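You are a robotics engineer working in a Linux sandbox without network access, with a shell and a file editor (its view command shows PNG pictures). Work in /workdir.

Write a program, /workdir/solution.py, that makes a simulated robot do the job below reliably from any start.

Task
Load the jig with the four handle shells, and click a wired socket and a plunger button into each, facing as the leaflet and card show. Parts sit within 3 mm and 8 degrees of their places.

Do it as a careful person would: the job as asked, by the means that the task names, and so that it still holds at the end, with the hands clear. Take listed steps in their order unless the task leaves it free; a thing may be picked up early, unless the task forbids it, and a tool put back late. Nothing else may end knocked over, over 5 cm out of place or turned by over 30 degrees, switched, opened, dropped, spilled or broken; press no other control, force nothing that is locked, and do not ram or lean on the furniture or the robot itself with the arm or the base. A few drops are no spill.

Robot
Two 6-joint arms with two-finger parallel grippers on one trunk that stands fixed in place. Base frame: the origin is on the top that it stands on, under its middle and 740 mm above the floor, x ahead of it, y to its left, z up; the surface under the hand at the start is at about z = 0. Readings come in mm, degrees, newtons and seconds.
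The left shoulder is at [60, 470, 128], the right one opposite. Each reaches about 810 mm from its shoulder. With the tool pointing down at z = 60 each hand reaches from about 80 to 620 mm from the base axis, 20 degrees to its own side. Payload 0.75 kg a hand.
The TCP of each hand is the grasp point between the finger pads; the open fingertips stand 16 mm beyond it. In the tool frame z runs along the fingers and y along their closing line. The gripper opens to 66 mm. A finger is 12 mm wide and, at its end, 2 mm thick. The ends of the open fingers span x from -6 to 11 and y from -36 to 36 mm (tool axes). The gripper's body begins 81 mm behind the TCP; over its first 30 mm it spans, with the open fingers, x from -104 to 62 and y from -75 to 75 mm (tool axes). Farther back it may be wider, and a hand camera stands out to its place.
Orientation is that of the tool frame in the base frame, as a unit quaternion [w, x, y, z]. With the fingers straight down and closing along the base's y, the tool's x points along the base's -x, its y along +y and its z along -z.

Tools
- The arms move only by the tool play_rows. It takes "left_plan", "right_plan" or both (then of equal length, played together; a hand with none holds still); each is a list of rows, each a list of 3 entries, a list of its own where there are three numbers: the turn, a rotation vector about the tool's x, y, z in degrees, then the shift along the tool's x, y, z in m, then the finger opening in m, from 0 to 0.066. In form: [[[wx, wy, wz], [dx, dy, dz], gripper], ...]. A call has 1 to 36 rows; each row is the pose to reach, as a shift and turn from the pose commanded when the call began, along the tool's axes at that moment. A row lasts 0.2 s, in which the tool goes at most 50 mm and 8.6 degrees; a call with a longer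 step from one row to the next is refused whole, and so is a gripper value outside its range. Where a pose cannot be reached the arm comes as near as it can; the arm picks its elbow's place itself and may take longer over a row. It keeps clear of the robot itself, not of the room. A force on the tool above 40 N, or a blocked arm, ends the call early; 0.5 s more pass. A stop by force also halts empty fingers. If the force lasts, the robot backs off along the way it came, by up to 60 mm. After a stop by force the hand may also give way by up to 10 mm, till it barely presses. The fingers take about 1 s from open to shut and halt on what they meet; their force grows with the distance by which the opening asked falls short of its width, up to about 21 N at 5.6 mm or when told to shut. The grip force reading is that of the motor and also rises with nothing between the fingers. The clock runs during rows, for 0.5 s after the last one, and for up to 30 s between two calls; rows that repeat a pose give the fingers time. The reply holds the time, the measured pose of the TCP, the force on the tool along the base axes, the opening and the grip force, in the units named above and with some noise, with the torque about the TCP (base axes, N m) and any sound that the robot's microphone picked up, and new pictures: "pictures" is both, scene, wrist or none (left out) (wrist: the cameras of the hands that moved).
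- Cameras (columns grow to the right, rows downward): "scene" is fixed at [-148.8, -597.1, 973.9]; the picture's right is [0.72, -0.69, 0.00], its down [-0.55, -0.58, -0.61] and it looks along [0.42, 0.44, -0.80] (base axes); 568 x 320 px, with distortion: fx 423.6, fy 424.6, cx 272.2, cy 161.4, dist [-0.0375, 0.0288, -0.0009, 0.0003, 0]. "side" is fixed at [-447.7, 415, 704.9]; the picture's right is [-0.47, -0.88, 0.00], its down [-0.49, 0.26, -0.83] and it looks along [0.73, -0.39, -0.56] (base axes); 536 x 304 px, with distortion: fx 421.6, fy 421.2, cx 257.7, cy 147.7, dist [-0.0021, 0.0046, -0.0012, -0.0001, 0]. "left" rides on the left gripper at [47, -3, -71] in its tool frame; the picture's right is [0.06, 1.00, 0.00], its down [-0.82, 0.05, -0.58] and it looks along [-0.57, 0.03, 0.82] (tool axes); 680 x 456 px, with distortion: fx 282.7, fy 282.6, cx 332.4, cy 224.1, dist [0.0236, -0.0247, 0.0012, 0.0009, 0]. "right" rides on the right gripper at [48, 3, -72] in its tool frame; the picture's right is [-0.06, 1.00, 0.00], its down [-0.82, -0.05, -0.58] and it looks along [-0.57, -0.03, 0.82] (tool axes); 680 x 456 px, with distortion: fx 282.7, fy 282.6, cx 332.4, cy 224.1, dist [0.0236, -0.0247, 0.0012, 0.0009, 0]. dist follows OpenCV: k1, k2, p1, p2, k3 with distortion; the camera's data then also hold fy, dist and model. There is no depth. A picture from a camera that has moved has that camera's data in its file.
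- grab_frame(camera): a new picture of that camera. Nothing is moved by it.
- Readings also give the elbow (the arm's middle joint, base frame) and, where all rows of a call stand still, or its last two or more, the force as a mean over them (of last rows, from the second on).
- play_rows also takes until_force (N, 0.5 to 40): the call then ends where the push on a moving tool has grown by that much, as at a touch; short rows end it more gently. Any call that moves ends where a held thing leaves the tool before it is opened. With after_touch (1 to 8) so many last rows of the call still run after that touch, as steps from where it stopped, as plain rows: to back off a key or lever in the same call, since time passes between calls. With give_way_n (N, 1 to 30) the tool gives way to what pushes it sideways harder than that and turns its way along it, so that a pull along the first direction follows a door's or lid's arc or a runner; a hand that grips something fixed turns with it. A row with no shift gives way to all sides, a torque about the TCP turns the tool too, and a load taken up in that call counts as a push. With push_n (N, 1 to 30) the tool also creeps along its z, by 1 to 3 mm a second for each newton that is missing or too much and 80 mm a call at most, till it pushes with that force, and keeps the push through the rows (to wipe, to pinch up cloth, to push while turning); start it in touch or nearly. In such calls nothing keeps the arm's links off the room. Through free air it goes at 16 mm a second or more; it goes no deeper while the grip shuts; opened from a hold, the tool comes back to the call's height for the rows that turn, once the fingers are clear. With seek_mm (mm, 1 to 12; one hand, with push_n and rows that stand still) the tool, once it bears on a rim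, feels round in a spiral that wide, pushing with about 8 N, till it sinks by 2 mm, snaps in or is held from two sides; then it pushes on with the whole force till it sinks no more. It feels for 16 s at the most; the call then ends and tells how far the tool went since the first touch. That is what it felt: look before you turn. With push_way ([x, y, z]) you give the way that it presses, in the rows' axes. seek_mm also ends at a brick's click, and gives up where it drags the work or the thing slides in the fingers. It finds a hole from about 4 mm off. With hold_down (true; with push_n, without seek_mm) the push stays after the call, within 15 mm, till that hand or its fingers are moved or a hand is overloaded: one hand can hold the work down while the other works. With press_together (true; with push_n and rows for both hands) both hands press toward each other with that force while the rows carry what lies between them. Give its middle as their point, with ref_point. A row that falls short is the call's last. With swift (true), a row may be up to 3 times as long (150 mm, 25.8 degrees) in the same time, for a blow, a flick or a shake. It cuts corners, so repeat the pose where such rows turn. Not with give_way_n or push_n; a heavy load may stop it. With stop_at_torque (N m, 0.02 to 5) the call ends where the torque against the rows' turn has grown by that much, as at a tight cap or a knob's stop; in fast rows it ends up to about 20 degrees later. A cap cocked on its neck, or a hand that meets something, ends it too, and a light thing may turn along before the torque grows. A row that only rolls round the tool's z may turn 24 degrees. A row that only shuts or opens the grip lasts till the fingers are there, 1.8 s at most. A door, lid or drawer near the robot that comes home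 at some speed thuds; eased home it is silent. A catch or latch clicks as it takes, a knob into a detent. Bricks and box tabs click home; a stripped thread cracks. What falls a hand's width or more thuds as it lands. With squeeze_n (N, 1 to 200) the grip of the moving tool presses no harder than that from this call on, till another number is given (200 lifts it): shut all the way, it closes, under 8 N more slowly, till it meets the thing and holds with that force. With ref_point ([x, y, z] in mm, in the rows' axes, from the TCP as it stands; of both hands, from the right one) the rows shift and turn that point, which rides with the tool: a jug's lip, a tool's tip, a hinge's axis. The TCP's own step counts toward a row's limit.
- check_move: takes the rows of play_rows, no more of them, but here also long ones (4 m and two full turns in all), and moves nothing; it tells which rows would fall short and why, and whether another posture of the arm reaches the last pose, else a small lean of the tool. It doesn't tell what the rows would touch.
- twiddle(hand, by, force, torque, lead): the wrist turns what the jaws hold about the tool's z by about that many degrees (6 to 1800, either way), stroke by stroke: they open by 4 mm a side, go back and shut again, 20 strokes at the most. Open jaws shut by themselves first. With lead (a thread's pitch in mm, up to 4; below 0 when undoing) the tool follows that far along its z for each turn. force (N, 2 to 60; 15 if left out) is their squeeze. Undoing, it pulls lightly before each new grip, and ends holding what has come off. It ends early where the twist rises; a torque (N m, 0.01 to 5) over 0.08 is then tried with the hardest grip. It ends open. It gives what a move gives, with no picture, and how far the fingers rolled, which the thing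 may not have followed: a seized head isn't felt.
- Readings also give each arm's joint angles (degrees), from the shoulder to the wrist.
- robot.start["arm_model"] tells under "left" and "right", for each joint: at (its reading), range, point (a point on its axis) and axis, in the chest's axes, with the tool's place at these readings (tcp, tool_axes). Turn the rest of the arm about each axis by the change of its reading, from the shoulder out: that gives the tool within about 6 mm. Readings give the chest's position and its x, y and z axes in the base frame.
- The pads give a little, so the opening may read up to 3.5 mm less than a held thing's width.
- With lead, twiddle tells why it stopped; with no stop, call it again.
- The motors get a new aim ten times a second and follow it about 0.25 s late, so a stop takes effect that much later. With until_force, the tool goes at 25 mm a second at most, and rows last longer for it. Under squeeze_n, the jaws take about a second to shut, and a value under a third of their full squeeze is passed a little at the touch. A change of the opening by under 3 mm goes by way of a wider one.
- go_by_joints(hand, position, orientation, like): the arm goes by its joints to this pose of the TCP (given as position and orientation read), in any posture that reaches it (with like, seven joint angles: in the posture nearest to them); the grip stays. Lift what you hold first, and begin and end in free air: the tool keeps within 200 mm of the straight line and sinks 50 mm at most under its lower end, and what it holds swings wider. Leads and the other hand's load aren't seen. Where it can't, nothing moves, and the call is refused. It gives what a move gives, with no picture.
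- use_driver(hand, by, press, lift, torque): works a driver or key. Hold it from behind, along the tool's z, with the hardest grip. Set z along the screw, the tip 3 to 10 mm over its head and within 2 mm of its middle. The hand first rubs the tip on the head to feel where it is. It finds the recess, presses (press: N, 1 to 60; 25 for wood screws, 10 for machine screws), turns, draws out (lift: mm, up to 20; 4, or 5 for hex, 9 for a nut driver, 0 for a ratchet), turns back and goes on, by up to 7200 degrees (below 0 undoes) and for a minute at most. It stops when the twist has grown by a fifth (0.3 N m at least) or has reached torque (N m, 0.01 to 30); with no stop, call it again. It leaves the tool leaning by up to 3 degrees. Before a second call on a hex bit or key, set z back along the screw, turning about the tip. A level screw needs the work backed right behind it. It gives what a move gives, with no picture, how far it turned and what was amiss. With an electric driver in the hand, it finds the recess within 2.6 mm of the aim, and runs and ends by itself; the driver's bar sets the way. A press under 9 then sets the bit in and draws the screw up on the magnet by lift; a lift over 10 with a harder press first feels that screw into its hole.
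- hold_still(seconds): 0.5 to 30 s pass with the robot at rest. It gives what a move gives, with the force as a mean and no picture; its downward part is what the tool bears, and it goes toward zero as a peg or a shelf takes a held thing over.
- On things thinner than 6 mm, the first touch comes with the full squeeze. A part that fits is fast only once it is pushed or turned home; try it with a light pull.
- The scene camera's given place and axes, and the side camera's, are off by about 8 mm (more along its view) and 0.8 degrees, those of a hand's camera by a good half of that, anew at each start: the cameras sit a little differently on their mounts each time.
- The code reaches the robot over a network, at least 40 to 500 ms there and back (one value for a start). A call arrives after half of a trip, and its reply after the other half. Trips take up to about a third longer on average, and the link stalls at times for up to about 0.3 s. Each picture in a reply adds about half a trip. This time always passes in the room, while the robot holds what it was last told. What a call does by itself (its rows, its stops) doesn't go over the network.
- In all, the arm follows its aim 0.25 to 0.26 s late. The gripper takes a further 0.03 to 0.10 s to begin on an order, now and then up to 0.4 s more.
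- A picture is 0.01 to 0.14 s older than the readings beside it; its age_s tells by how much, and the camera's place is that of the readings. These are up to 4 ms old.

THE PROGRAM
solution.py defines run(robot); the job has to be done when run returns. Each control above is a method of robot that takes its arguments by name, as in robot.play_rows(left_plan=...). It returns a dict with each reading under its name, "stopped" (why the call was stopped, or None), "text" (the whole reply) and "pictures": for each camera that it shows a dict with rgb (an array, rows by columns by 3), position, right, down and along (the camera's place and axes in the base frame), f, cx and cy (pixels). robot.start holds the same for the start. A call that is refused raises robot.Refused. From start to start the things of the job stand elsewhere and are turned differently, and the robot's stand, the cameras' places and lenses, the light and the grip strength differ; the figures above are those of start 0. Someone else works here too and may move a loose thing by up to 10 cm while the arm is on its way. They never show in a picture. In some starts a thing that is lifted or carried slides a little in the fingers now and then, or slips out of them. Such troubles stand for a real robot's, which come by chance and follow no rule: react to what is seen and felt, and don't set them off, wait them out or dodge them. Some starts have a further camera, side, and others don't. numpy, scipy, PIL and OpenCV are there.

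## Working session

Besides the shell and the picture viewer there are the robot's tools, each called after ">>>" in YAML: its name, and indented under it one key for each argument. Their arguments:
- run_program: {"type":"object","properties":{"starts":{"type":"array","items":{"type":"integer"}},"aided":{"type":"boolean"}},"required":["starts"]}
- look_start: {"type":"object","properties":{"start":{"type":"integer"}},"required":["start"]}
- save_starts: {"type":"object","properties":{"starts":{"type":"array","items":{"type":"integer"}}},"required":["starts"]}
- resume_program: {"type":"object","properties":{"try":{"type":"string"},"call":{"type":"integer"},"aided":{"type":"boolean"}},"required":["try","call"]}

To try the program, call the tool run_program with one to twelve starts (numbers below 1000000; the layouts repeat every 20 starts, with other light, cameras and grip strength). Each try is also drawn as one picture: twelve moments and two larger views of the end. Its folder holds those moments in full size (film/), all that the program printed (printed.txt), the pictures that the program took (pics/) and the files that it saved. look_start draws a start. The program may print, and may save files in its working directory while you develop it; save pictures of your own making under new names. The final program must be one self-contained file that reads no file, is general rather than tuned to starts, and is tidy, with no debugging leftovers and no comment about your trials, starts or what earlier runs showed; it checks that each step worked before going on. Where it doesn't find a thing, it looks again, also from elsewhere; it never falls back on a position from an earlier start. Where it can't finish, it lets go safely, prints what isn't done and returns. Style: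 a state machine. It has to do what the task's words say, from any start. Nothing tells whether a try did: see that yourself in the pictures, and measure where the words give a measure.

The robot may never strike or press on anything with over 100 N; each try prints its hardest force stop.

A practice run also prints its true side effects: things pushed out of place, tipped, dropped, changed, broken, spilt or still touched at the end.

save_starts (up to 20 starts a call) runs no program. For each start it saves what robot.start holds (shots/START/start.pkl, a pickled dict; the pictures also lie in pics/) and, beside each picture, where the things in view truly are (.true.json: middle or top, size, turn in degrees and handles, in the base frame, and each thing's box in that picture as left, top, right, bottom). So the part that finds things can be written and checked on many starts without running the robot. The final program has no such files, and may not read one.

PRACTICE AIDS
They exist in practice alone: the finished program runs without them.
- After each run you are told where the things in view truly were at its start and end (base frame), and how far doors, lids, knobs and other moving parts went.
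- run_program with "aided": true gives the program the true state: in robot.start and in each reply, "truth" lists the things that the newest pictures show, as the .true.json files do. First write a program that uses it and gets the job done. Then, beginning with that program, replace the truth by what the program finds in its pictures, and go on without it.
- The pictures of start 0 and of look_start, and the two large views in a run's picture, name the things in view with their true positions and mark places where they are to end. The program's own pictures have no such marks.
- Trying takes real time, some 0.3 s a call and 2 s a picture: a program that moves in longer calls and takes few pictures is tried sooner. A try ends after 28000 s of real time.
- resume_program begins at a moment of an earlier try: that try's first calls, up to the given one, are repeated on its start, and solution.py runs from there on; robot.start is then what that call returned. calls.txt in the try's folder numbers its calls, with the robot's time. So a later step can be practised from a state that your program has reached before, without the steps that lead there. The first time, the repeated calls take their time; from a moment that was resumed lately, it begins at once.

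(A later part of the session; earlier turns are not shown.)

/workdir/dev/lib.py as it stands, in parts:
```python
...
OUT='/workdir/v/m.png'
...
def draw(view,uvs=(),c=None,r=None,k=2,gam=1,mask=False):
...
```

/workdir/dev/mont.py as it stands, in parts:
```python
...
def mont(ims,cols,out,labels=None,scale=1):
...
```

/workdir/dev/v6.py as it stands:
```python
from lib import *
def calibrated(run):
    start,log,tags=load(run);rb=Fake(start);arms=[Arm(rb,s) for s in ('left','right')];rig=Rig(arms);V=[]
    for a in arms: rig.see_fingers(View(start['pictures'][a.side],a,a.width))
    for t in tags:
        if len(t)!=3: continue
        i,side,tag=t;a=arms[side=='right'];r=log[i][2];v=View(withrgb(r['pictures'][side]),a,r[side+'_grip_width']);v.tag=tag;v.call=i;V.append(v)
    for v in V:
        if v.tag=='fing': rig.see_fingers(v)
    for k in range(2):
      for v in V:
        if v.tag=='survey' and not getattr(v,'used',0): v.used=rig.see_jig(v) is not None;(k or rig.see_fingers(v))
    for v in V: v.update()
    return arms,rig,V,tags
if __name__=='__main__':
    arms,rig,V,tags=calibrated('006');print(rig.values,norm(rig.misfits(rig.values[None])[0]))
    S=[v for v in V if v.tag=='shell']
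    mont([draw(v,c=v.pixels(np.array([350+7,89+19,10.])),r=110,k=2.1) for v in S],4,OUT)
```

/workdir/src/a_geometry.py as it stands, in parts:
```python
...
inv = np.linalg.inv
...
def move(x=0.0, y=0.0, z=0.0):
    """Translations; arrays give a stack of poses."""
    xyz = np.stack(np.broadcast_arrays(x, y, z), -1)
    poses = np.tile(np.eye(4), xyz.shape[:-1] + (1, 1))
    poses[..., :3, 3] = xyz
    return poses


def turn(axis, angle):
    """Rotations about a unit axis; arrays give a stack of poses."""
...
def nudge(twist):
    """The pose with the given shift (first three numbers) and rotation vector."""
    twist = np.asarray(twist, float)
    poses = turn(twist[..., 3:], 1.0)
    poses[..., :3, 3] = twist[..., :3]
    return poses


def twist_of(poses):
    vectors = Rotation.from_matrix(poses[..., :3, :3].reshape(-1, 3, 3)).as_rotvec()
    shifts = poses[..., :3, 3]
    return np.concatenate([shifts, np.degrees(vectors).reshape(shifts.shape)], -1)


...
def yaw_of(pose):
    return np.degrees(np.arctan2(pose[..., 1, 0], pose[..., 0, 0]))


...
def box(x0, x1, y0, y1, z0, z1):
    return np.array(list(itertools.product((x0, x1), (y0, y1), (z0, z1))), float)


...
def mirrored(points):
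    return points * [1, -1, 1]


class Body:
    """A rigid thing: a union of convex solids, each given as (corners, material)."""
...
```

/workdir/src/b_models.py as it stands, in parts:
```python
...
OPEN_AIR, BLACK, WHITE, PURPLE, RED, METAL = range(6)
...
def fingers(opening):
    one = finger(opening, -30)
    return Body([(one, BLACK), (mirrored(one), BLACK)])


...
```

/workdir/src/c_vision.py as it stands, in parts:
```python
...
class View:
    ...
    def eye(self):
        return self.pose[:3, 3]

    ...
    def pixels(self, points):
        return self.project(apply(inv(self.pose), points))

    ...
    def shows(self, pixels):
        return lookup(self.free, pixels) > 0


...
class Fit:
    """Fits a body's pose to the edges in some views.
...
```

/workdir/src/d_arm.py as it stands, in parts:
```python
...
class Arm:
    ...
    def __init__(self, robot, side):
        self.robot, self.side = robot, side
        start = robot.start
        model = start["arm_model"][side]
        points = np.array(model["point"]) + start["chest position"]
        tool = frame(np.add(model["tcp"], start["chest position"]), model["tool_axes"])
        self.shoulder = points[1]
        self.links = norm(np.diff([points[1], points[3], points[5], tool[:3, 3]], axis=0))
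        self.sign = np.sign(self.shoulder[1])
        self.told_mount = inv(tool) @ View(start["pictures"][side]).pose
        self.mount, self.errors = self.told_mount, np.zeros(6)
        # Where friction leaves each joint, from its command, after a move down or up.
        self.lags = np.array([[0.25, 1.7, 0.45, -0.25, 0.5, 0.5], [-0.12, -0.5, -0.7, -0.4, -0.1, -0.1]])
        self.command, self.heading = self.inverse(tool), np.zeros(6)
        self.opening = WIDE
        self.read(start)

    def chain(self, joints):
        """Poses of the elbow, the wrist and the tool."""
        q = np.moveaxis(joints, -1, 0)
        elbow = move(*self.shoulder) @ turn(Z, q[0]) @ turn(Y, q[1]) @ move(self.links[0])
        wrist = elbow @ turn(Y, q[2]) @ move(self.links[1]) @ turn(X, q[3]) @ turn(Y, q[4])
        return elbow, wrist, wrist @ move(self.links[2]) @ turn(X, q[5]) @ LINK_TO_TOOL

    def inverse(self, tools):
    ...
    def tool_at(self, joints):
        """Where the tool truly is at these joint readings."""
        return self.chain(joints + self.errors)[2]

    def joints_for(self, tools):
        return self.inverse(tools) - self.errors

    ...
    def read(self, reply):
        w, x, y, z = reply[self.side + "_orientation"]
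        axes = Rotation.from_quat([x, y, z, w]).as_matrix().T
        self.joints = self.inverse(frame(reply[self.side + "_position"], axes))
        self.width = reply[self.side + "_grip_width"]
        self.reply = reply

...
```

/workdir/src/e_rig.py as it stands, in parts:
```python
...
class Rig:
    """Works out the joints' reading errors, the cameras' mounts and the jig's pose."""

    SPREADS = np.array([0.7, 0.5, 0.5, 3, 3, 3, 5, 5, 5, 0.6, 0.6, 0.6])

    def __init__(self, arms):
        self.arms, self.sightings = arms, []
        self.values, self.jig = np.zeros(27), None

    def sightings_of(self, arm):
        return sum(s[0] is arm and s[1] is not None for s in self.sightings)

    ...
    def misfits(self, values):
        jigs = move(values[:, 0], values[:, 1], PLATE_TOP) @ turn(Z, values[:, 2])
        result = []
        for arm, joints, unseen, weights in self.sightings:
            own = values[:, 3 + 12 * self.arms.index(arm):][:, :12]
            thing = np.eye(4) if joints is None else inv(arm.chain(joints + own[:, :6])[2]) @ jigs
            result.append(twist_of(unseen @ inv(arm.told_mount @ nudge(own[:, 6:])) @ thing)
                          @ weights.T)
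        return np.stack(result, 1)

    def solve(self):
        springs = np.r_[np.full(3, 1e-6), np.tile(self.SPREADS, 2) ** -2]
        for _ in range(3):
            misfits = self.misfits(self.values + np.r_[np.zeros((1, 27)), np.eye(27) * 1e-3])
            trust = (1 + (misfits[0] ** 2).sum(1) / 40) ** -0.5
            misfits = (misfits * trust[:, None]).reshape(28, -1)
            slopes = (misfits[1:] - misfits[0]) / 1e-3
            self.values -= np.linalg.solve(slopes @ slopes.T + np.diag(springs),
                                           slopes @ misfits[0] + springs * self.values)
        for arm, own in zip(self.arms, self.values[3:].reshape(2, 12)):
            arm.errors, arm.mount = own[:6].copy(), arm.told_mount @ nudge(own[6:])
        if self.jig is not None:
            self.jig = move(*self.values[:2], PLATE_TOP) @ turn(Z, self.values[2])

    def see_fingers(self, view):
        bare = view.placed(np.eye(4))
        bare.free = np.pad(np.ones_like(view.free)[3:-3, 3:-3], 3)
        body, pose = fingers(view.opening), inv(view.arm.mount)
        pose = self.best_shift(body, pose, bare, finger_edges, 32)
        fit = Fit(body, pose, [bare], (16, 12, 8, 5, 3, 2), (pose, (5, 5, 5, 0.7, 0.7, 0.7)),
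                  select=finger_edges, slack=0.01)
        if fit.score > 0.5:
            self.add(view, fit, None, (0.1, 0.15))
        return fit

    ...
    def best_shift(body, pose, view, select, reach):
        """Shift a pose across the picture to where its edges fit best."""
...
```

View /workdir/v/m.png

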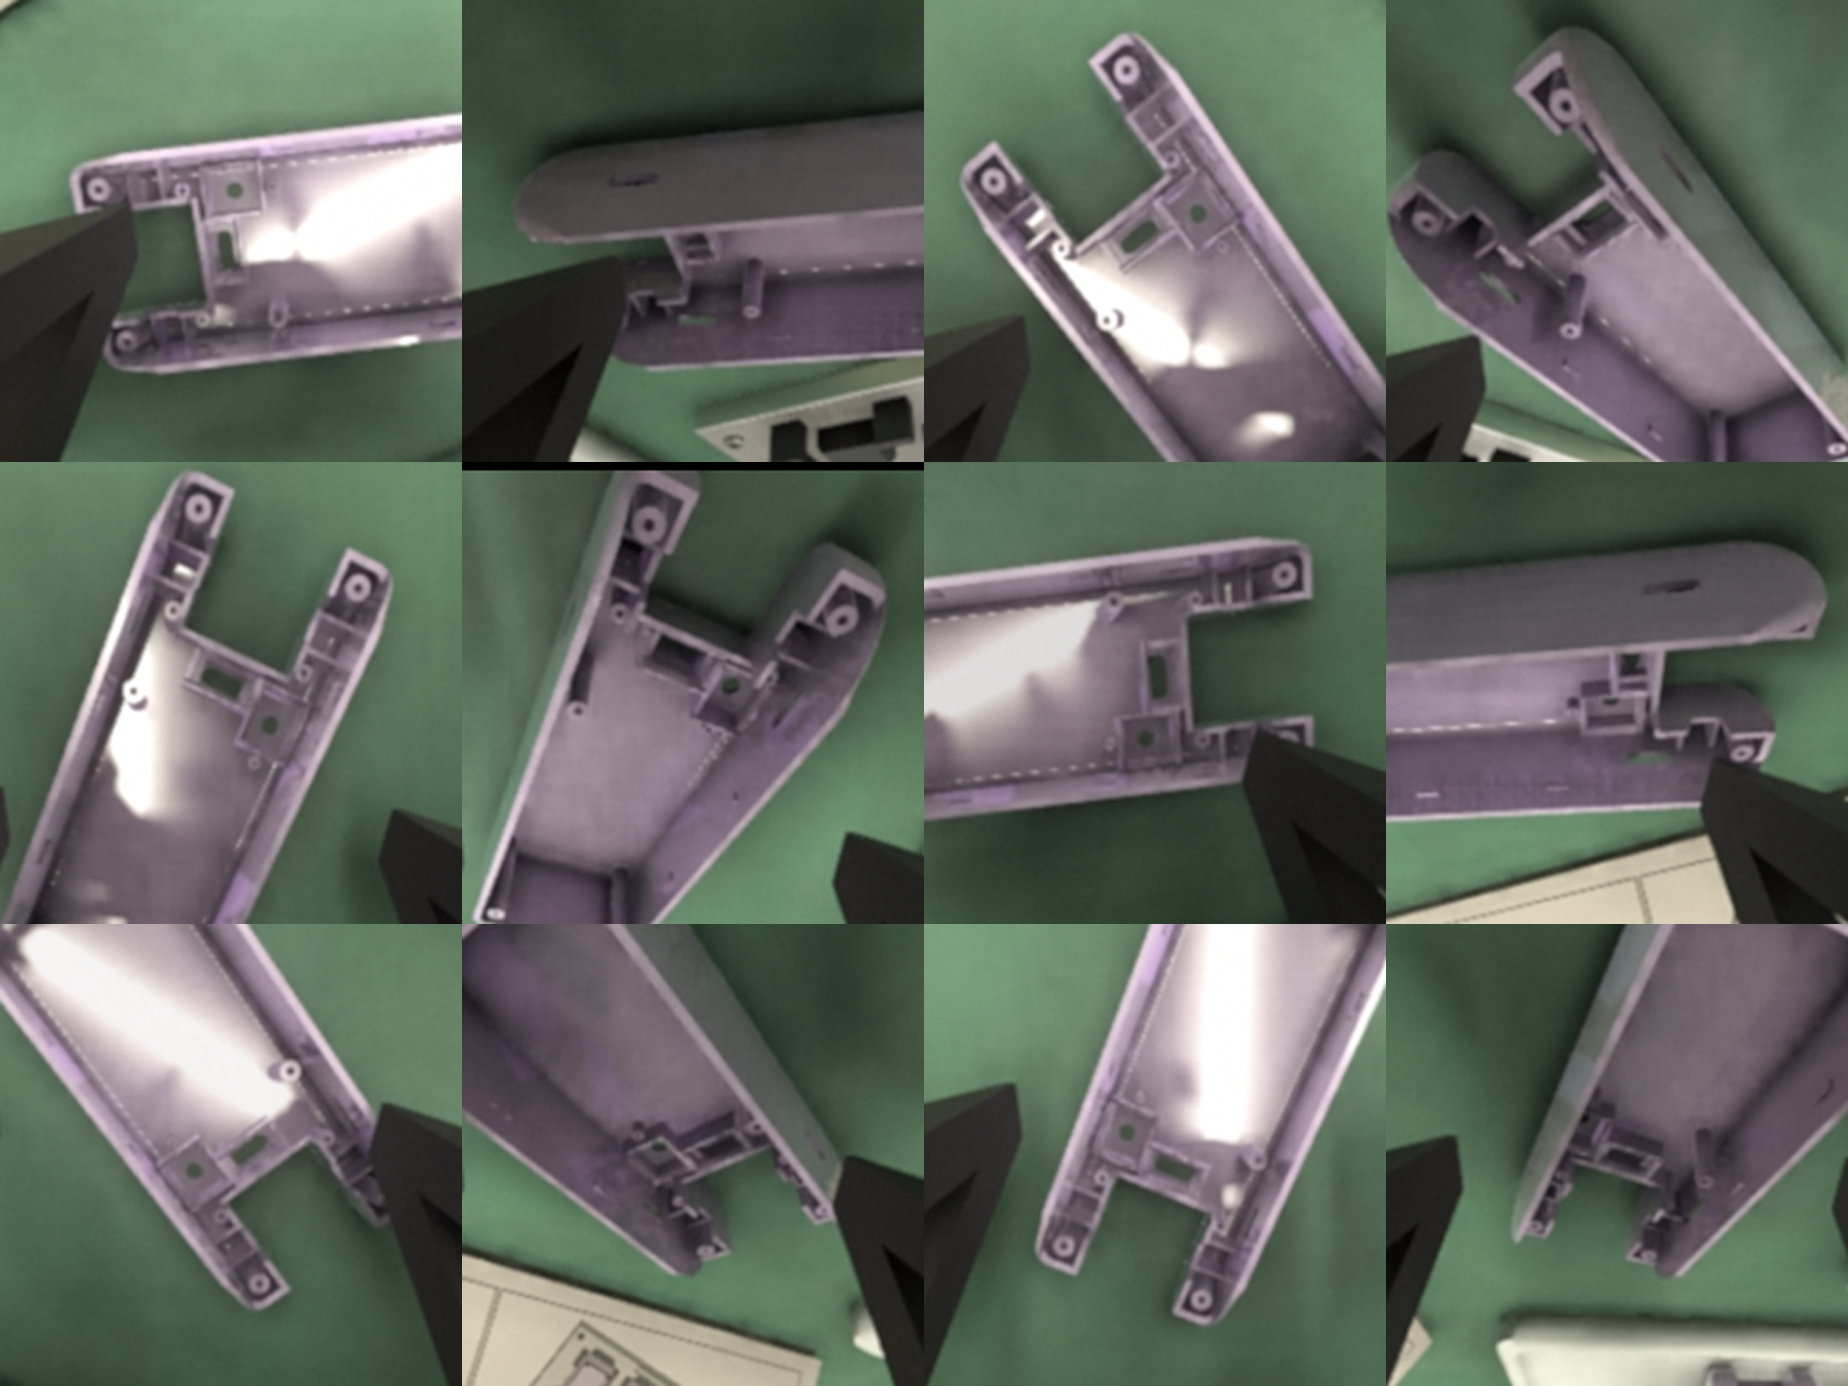

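```bash
cd /workdir/dev; cat > m1.py <<'E'
from v6 import *
arms,rig,V,tags=calibrated('006');S=[v for v in V if v.tag=='shell']
def side(prof,y0,y1): return np.array([[x,y,z] for x,z in prof for y in (y0,y1)],float)
wall=side([(-52.5,0),(38,0),(38,27),(-52.5,27)],20.2,22)
B=Body([(wall,PURPLE),(mirrored(wall),PURPLE),(box(-52.5,-50.7,-22,22,0,27),PURPLE),(box(-52.5,29,-22,22,0,1.8),PURPLE)])
sel=lambda e:(e.points[:,2]>26)&(e.points[:,0]<37)
P=move(351,89,0)@turn(Z,70)
f=Fit(B,P,S,(10,6,4,2,1.5),select=sel,prior=(P,(9,9,9,.1,.1,5)));print(f.pose[:3,3],yaw_of(f.pose),f.score,f.drifts.T)
for v,d in zip(S,f.drifts): v.middle=v.middle+d;v.pose=inv(f.pose)@v.pose
pickle.dump([(v.pose,v.middle) for v in S],open('shellcams.pkl','wb'))
def plane(v,o,u,w,nu,nw,k):
    a,b=np.meshgrid(np.arange(nu*k)/k,np.arange(nw*k)/k);uv=v.pixels(np.array(o)+a[...,None]*u+b[...,None]*w)
    im=cv2.remap(v.rgb,uv.astype(np.float32),None,cv2.INTER_CUBIC)[:,:,::-1].astype(np.float32);im[~v.shows(uv)]=np.nan;return im
def ticks(im,o,ua,wa,su,sw,k):
    im=np.nan_to_num(im).clip(0,255).astype(np.uint8).copy()
    for a in range(-60,61,5):
        c=int(round((a-o[ua])*su*k));r=int(round((a-o[wa])*sw*k))
        if 0<=c<im.shape[1]: cv2.putText(im,str(a),(c-8,10),0,.35,(0,255,255))
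        if 0<=r<im.shape[0]: cv2.putText(im,str(a),(0,r+4),0,.35,(0,255,255))
        for b in range(-60,61,5): cv2.circle(im,(c,int(round((b-o[wa])*sw*k))),1,(0,0,255),-1)
    return im
if __name__=='__main__':
    print(np.array([v.eye for v in S]))
    ims=[]
    for z in (27,21,17,13,10,7,4,2):
        o=(5,25,z);ims.append(ticks(np.nanmean([plane(v,o,X,-Y,50,50,9) for v in S[::2]],0),o,0,1,1,-1,9))
    mont(ims,4,OUT,[' '*9+'z%d'%z for z in (27,21,17,13,10,7,4,2)])
E
python m1.py 2>&1 | grep -v Warn
```

```text
[351.07  89.42  -0.5 ] 69.9464178565374 0.21057839056096264 [[-0.35  0.12  0.86 -0.13 -0.91 -0.61 -1.59 -0.84 -1.99  2.64 -0.23 -0.25]
 [ 1.64  0.09 -0.44  1.04  1.16  0.34  1.53 -2.6   0.84 -0.22 -0.09  0.78]]
[[  5.49  -4.01 147.05]
 [-16.28 -88.1  104.21]
 [  3.53   5.25 144.16]
 [ 72.47 -50.44 104.83]
 [ -2.11   7.15 142.11]
 [ 82.55  38.5  108.37]
 [ -8.29   3.99 144.64]
 [  7.79  91.37 105.87]
 [ -4.54  -1.53 143.63]
 [-74.61  54.58 103.72]
 [  1.28  -0.37 144.07]
 [-83.98 -36.62 106.64]]
```

View /workdir/v/m.png

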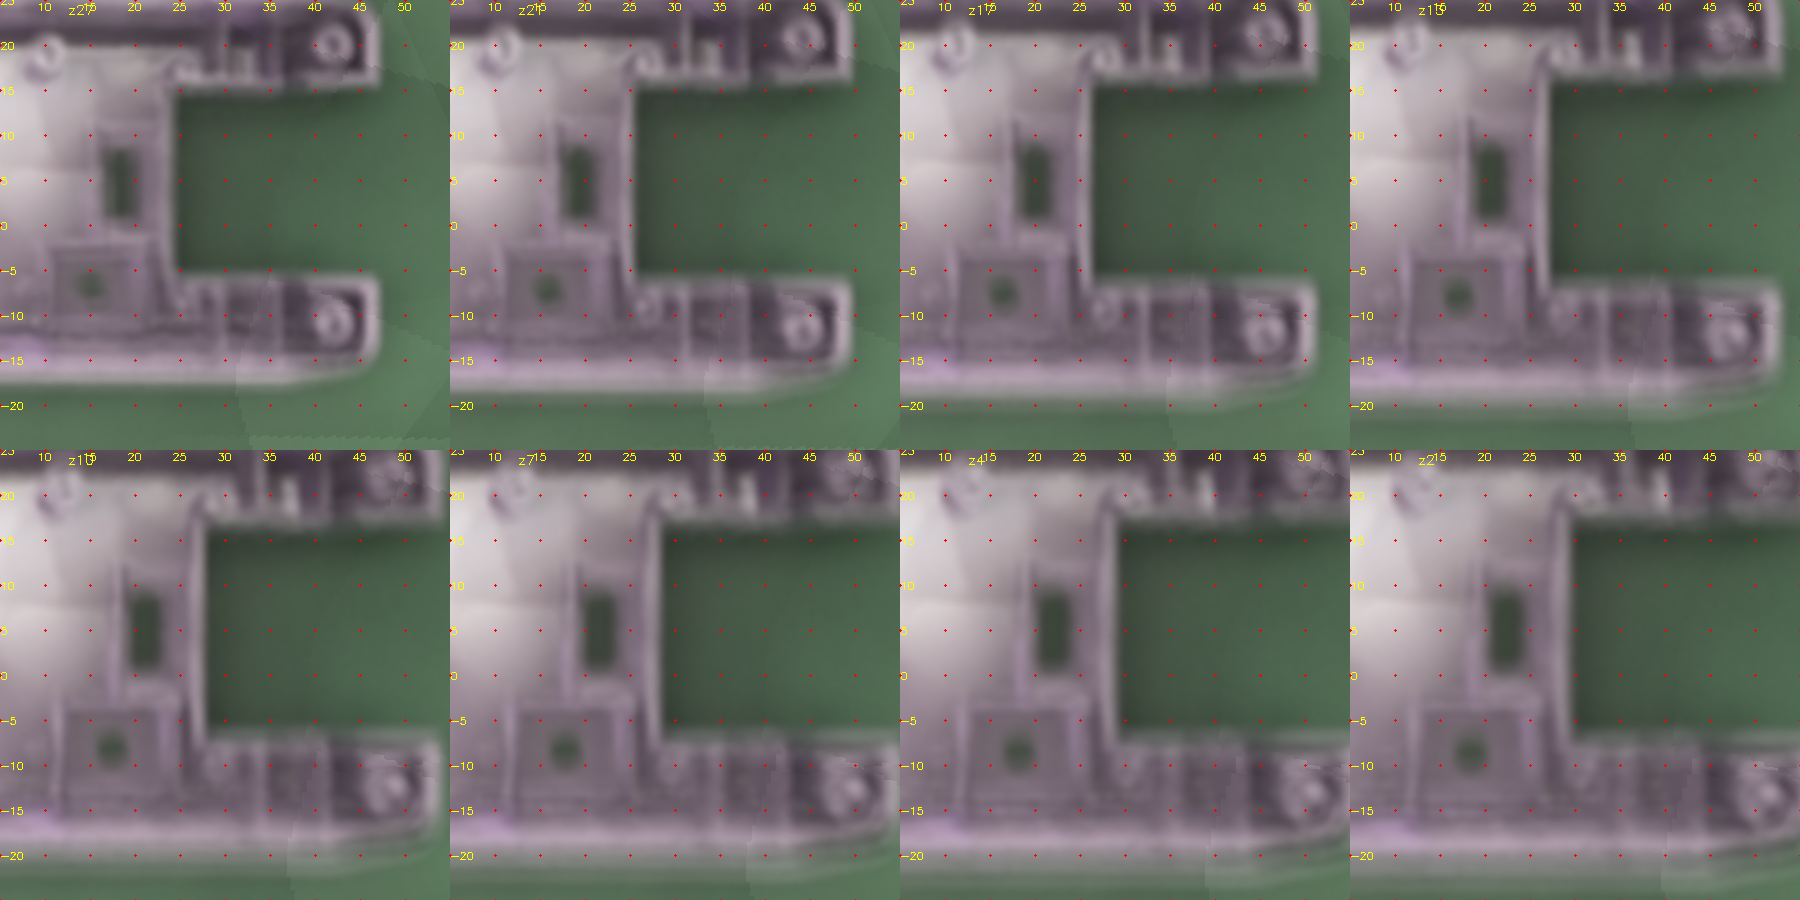

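```bash
cd /workdir/src; python - <<'E'
s=open('d_arm.py').read()
s=s.replace("self.mount, self.errors = self.told_mount, np.zeros(6)","self.mount, self.errors, self.base = self.told_mount, np.zeros(6), np.eye(4)")
s=s.replace("return self.chain(joints + self.errors)[2]","return self.base @ self.chain(joints + self.errors)[2]")
s=s.replace("return self.inverse(tools) - self.errors","return self.inverse(inv(self.base) @ tools) - self.errors")
open('d_arm.py','w').write(s)
s=open('e_rig.py').read()
s=s.replace("SPREADS = np.array([0.7, 0.5, 0.5, 3, 3, 3, 5, 5, 5, 0.6, 0.6, 0.6])","""# For each arm: six joints, the camera's shift and turn, and the shift of the arm's base.
    SPREADS = np.array([0.5, 0.2, 0.2, 3, 3, 3, 5, 5, 5, 0.6, 0.6, 0.6, 3, 3, 0.5])""")
s=s.replace("np.zeros(27), None","np.zeros(33), None")
s=s.replace("""            own = values[:, 3 + 12 * self.arms.index(arm):][:, :12]
            thing = np.eye(4) if joints is None else inv(arm.chain(joints + own[:, :6])[2]) @ jigs
            result.append(twist_of(unseen @ inv(arm.told_mount @ nudge(own[:, 6:])) @ thing)
""","""            own = values[:, 3:].reshape(-1, 2, 15)[:, self.arms.index(arm)]
            thing = np.eye(4)
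            if joints is not None:
                thing = inv(move(*own[:, 12:].T) @ arm.chain(joints + own[:, :6])[2]) @ jigs
            result.append(twist_of(unseen @ inv(arm.told_mount @ nudge(own[:, 6:12])) @ thing)
""")
s=s.replace("np.r_[np.zeros((1, 27)), np.eye(27) * 1e-3]","np.eye(34, 33, -1) * 1e-3").replace("reshape(28, -1)","reshape(34, -1)").replace("reshape(2, 12)","reshape(2, 15)")
s=s.replace("arm.errors, arm.mount = own[:6].copy(), arm.told_mount @ nudge(own[6:])","arm.errors, arm.base = own[:6].copy(), move(*own[12:])\n            arm.mount = arm.told_mount @ nudge(own[6:12])")
s=s.replace("""        body, pose = fingers(view.opening), inv(view.arm.mount)
        pose = self.best_shift(body, pose, bare, finger_edges, 32)
        fit = Fit(body, pose, [bare], (16, 12, 8, 5, 3, 2), (pose, (5, 5, 5, 0.7, 0.7, 0.7)),
                  select=finger_edges, slack=0.01)
        if fit.score > 0.5:
""","""        body, fits = fingers(view.opening), []
        for depth in (-6, 0, 6):
            pose = self.best_shift(body, move(z=depth) @ inv(view.arm.mount), bare, finger_edges, 32)
            fits.append(Fit(body, pose, [bare], (12, 8, 5, 3, 2), (pose, (5, 5, 5, 0.7, 0.7, 0.7)),
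                            select=finger_edges, slack=0.01))
        fit = max(fits, key=Fit.merit)
        if fit.score > 0.72:
""")
open('e_rig.py','w').write(s)
E
cd ../dev; sed -i 's/^P=move(351,89,0)@turn(Z,70)/P=move(351,89,0)@turn(Z,70)\nP=max([Fit(B,P@move(x,y),S[::2],(6,4,2),select=sel,prior=(P@move(x,y),(9,9,.1,.1,.1,5))) for x in (-4,0,4) for y in (-6,-3,0,3,6)],key=Fit.merit).pose/; s/(10,6,4,2,1.5),select/(3,2,1.5),select/' m1.py
sed -i 's/^    print(np.array(\[v.eye.*/    print(rig.values,norm(rig.misfits(rig.values[None])[0]))/' m1.py
python - <<'E'
s=open('/workdir/dev/m1.py').read()
s=s[:s.index('    ims=[]')]+'''    ims=[]
    for i,y in ((1,-22),(3,-22),(7,22),(9,22),(7,-11.5),(1,11.5)):
        o=(-55,y,32);ims.append(ticks(plane(S[i],o,X,-Z,112,36,8),o,0,2,1,-1,8))
    for z in (27,17):
        o=(-55,25,z);ims.append(ticks(np.nanmean([plane(v,o,X,-Y,112,50,8) for v in S[::2]],0),o,0,1,1,-1,8))
    mont(ims,2,OUT)
'''
open('/workdir/dev/m1.py','w').write(s)
E
python m1.py 2>&1 | grep -v Warn
```

```text
[345.7   90.79  -0.32] 70.00774312514794 0.6112822185211593 [[-0.34  0.62 -1.87  0.52 -1.71  0.36  0.07  1.35 -0.56  0.68 -0.49  1.9 ]
 [ 2.48 -0.51  0.93 -0.66 -0.48  0.03  1.39  0.93  1.3  -0.67 -0.16  0.71]]
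[213.58   5.76  -0.14   0.43  -0.12   0.26  -1.67   0.64   2.96  -2.71   1.59  -5.73  -0.04   0.     0.01   0.2    1.47  -0.1   -0.34  -0.03   0.09   2.09   0.37  -1.98
   1.6   -0.36   8.09   0.56   0.13  -0.13  -0.2   -1.47  -0.26] [ 0.81  1.34  1.18  0.99  0.83 10.98  0.64  2.16  0.56  0.69  2.86  0.73  0.69  0.71  2.72  0.63 20.59  0.67  1.38  0.76  2.    0.78  0.68  1.49  0.67  0.67  0.56  1.89
  0.64  2.19]
```

View /workdir/v/m.png

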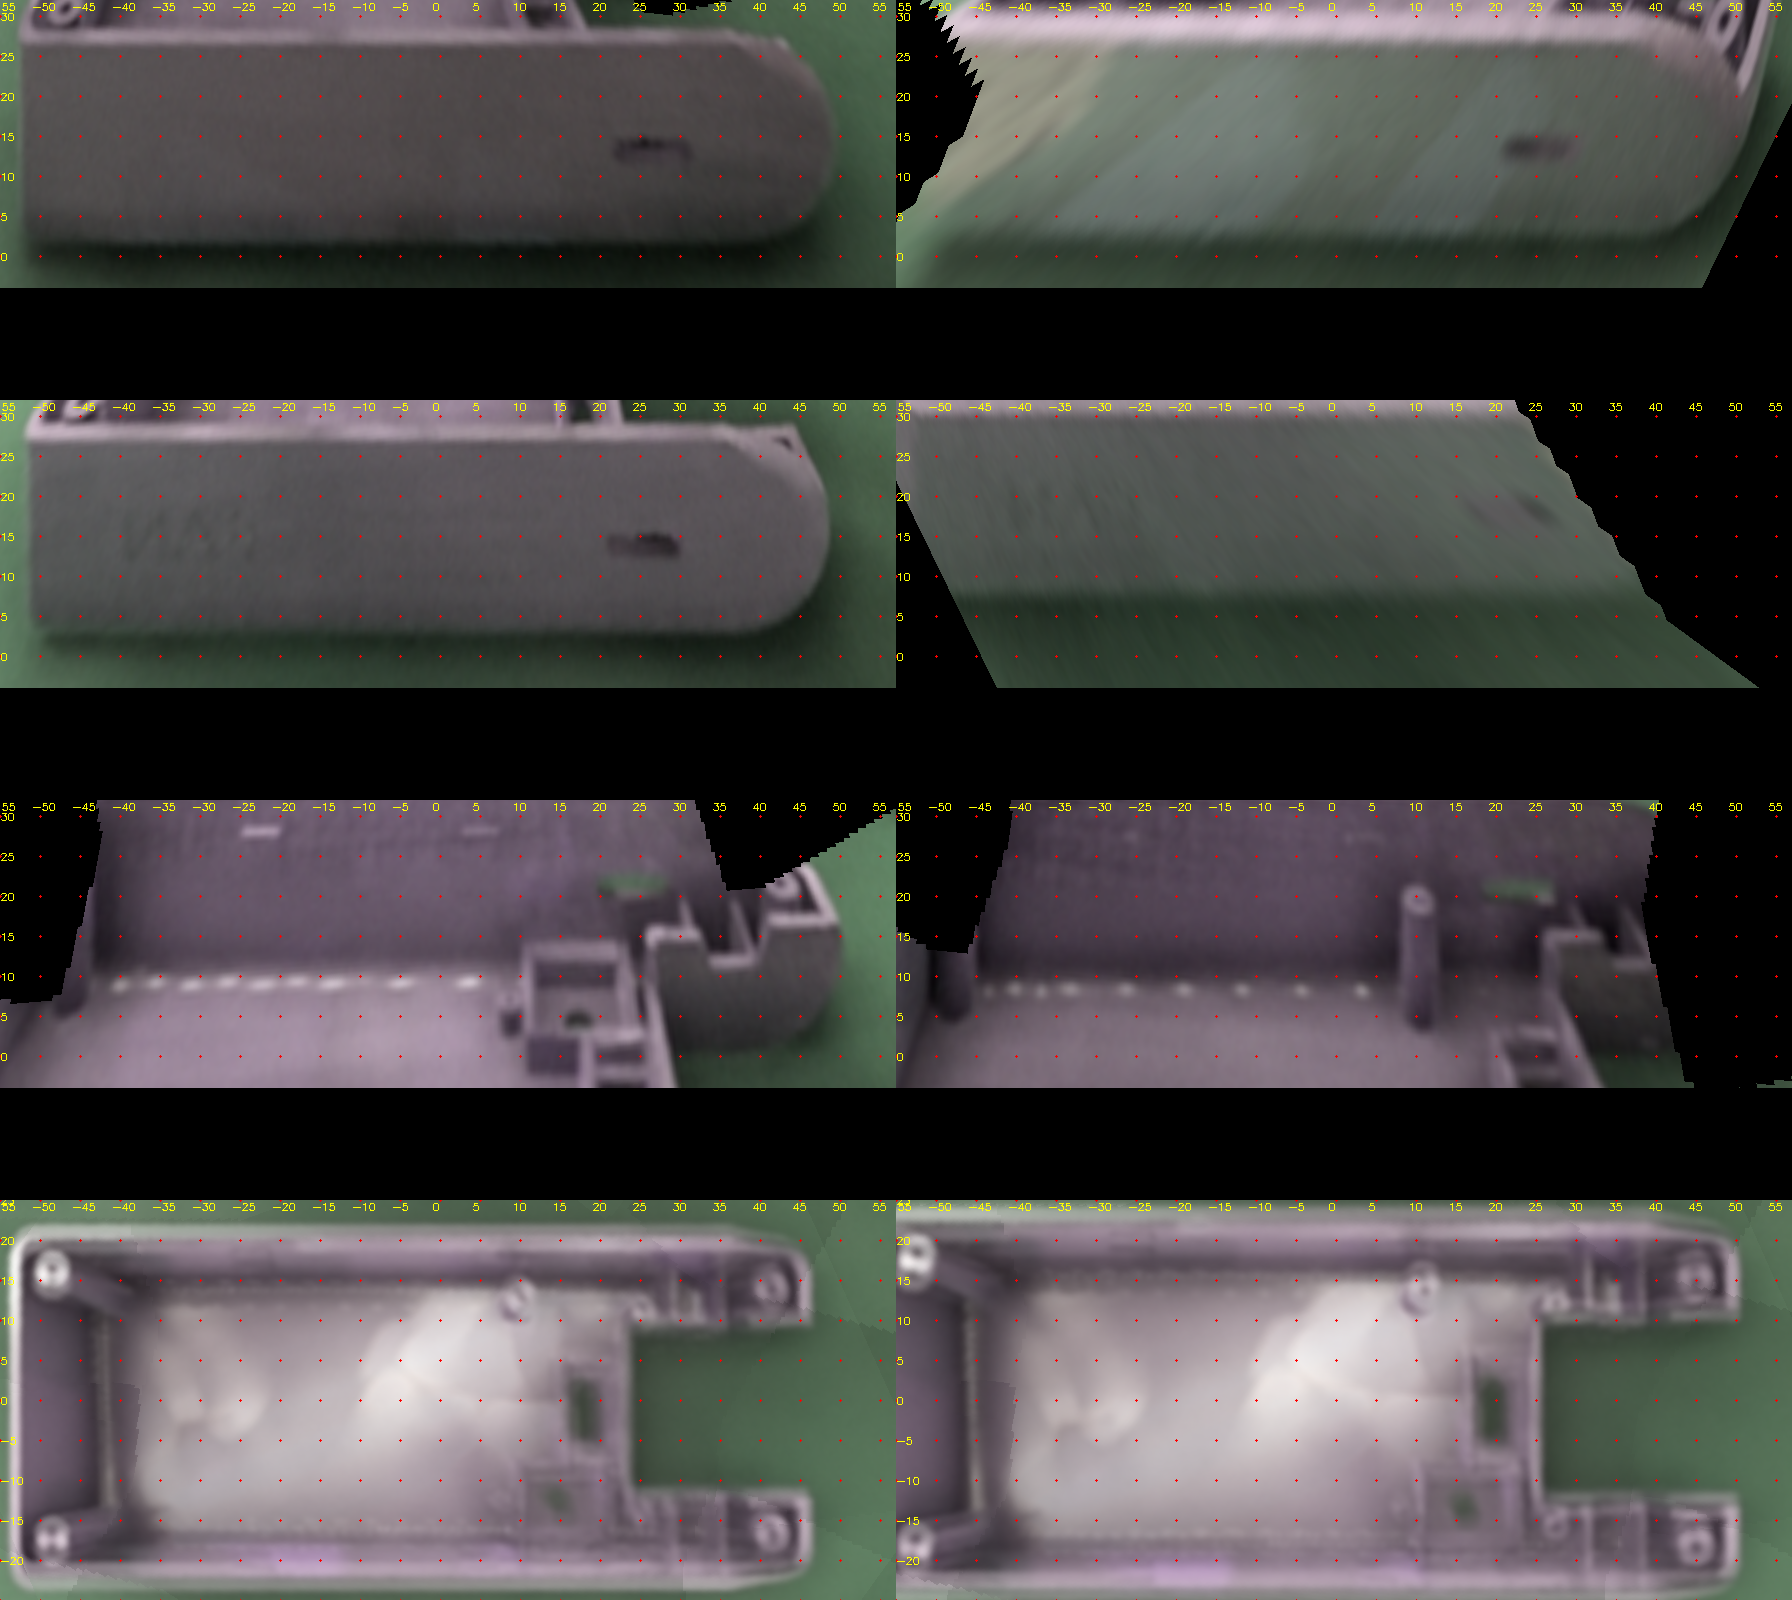

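```bash
cd /workdir/dev; cat > m2.py <<'E'
from v6 import *
arms,rig,V,tags=calibrated('006')
ims=[]
for v in V:
    if v.tag=='socket': ims.append(draw(v,c=v.pixels(np.array([332-3,-103+8,6.])),r=62,k=3.7,gam=.6))
mont(ims,4,OUT,list(range(12)))
ims=[]
for v in V:
    if v.tag=='button': ims.append(draw(v,c=v.pixels(np.array([354,-40,10.])),r=42,k=4.2,gam=1))
    if v.tag=='lying': ims.append(draw(v,c=v.pixels(np.array([316,-332,5.])),r=42,k=4.2,gam=1))
mont(ims,5,'/workdir/v/m2.png',list(range(22)))
E
python m2.py
```

```text
(no output)
```

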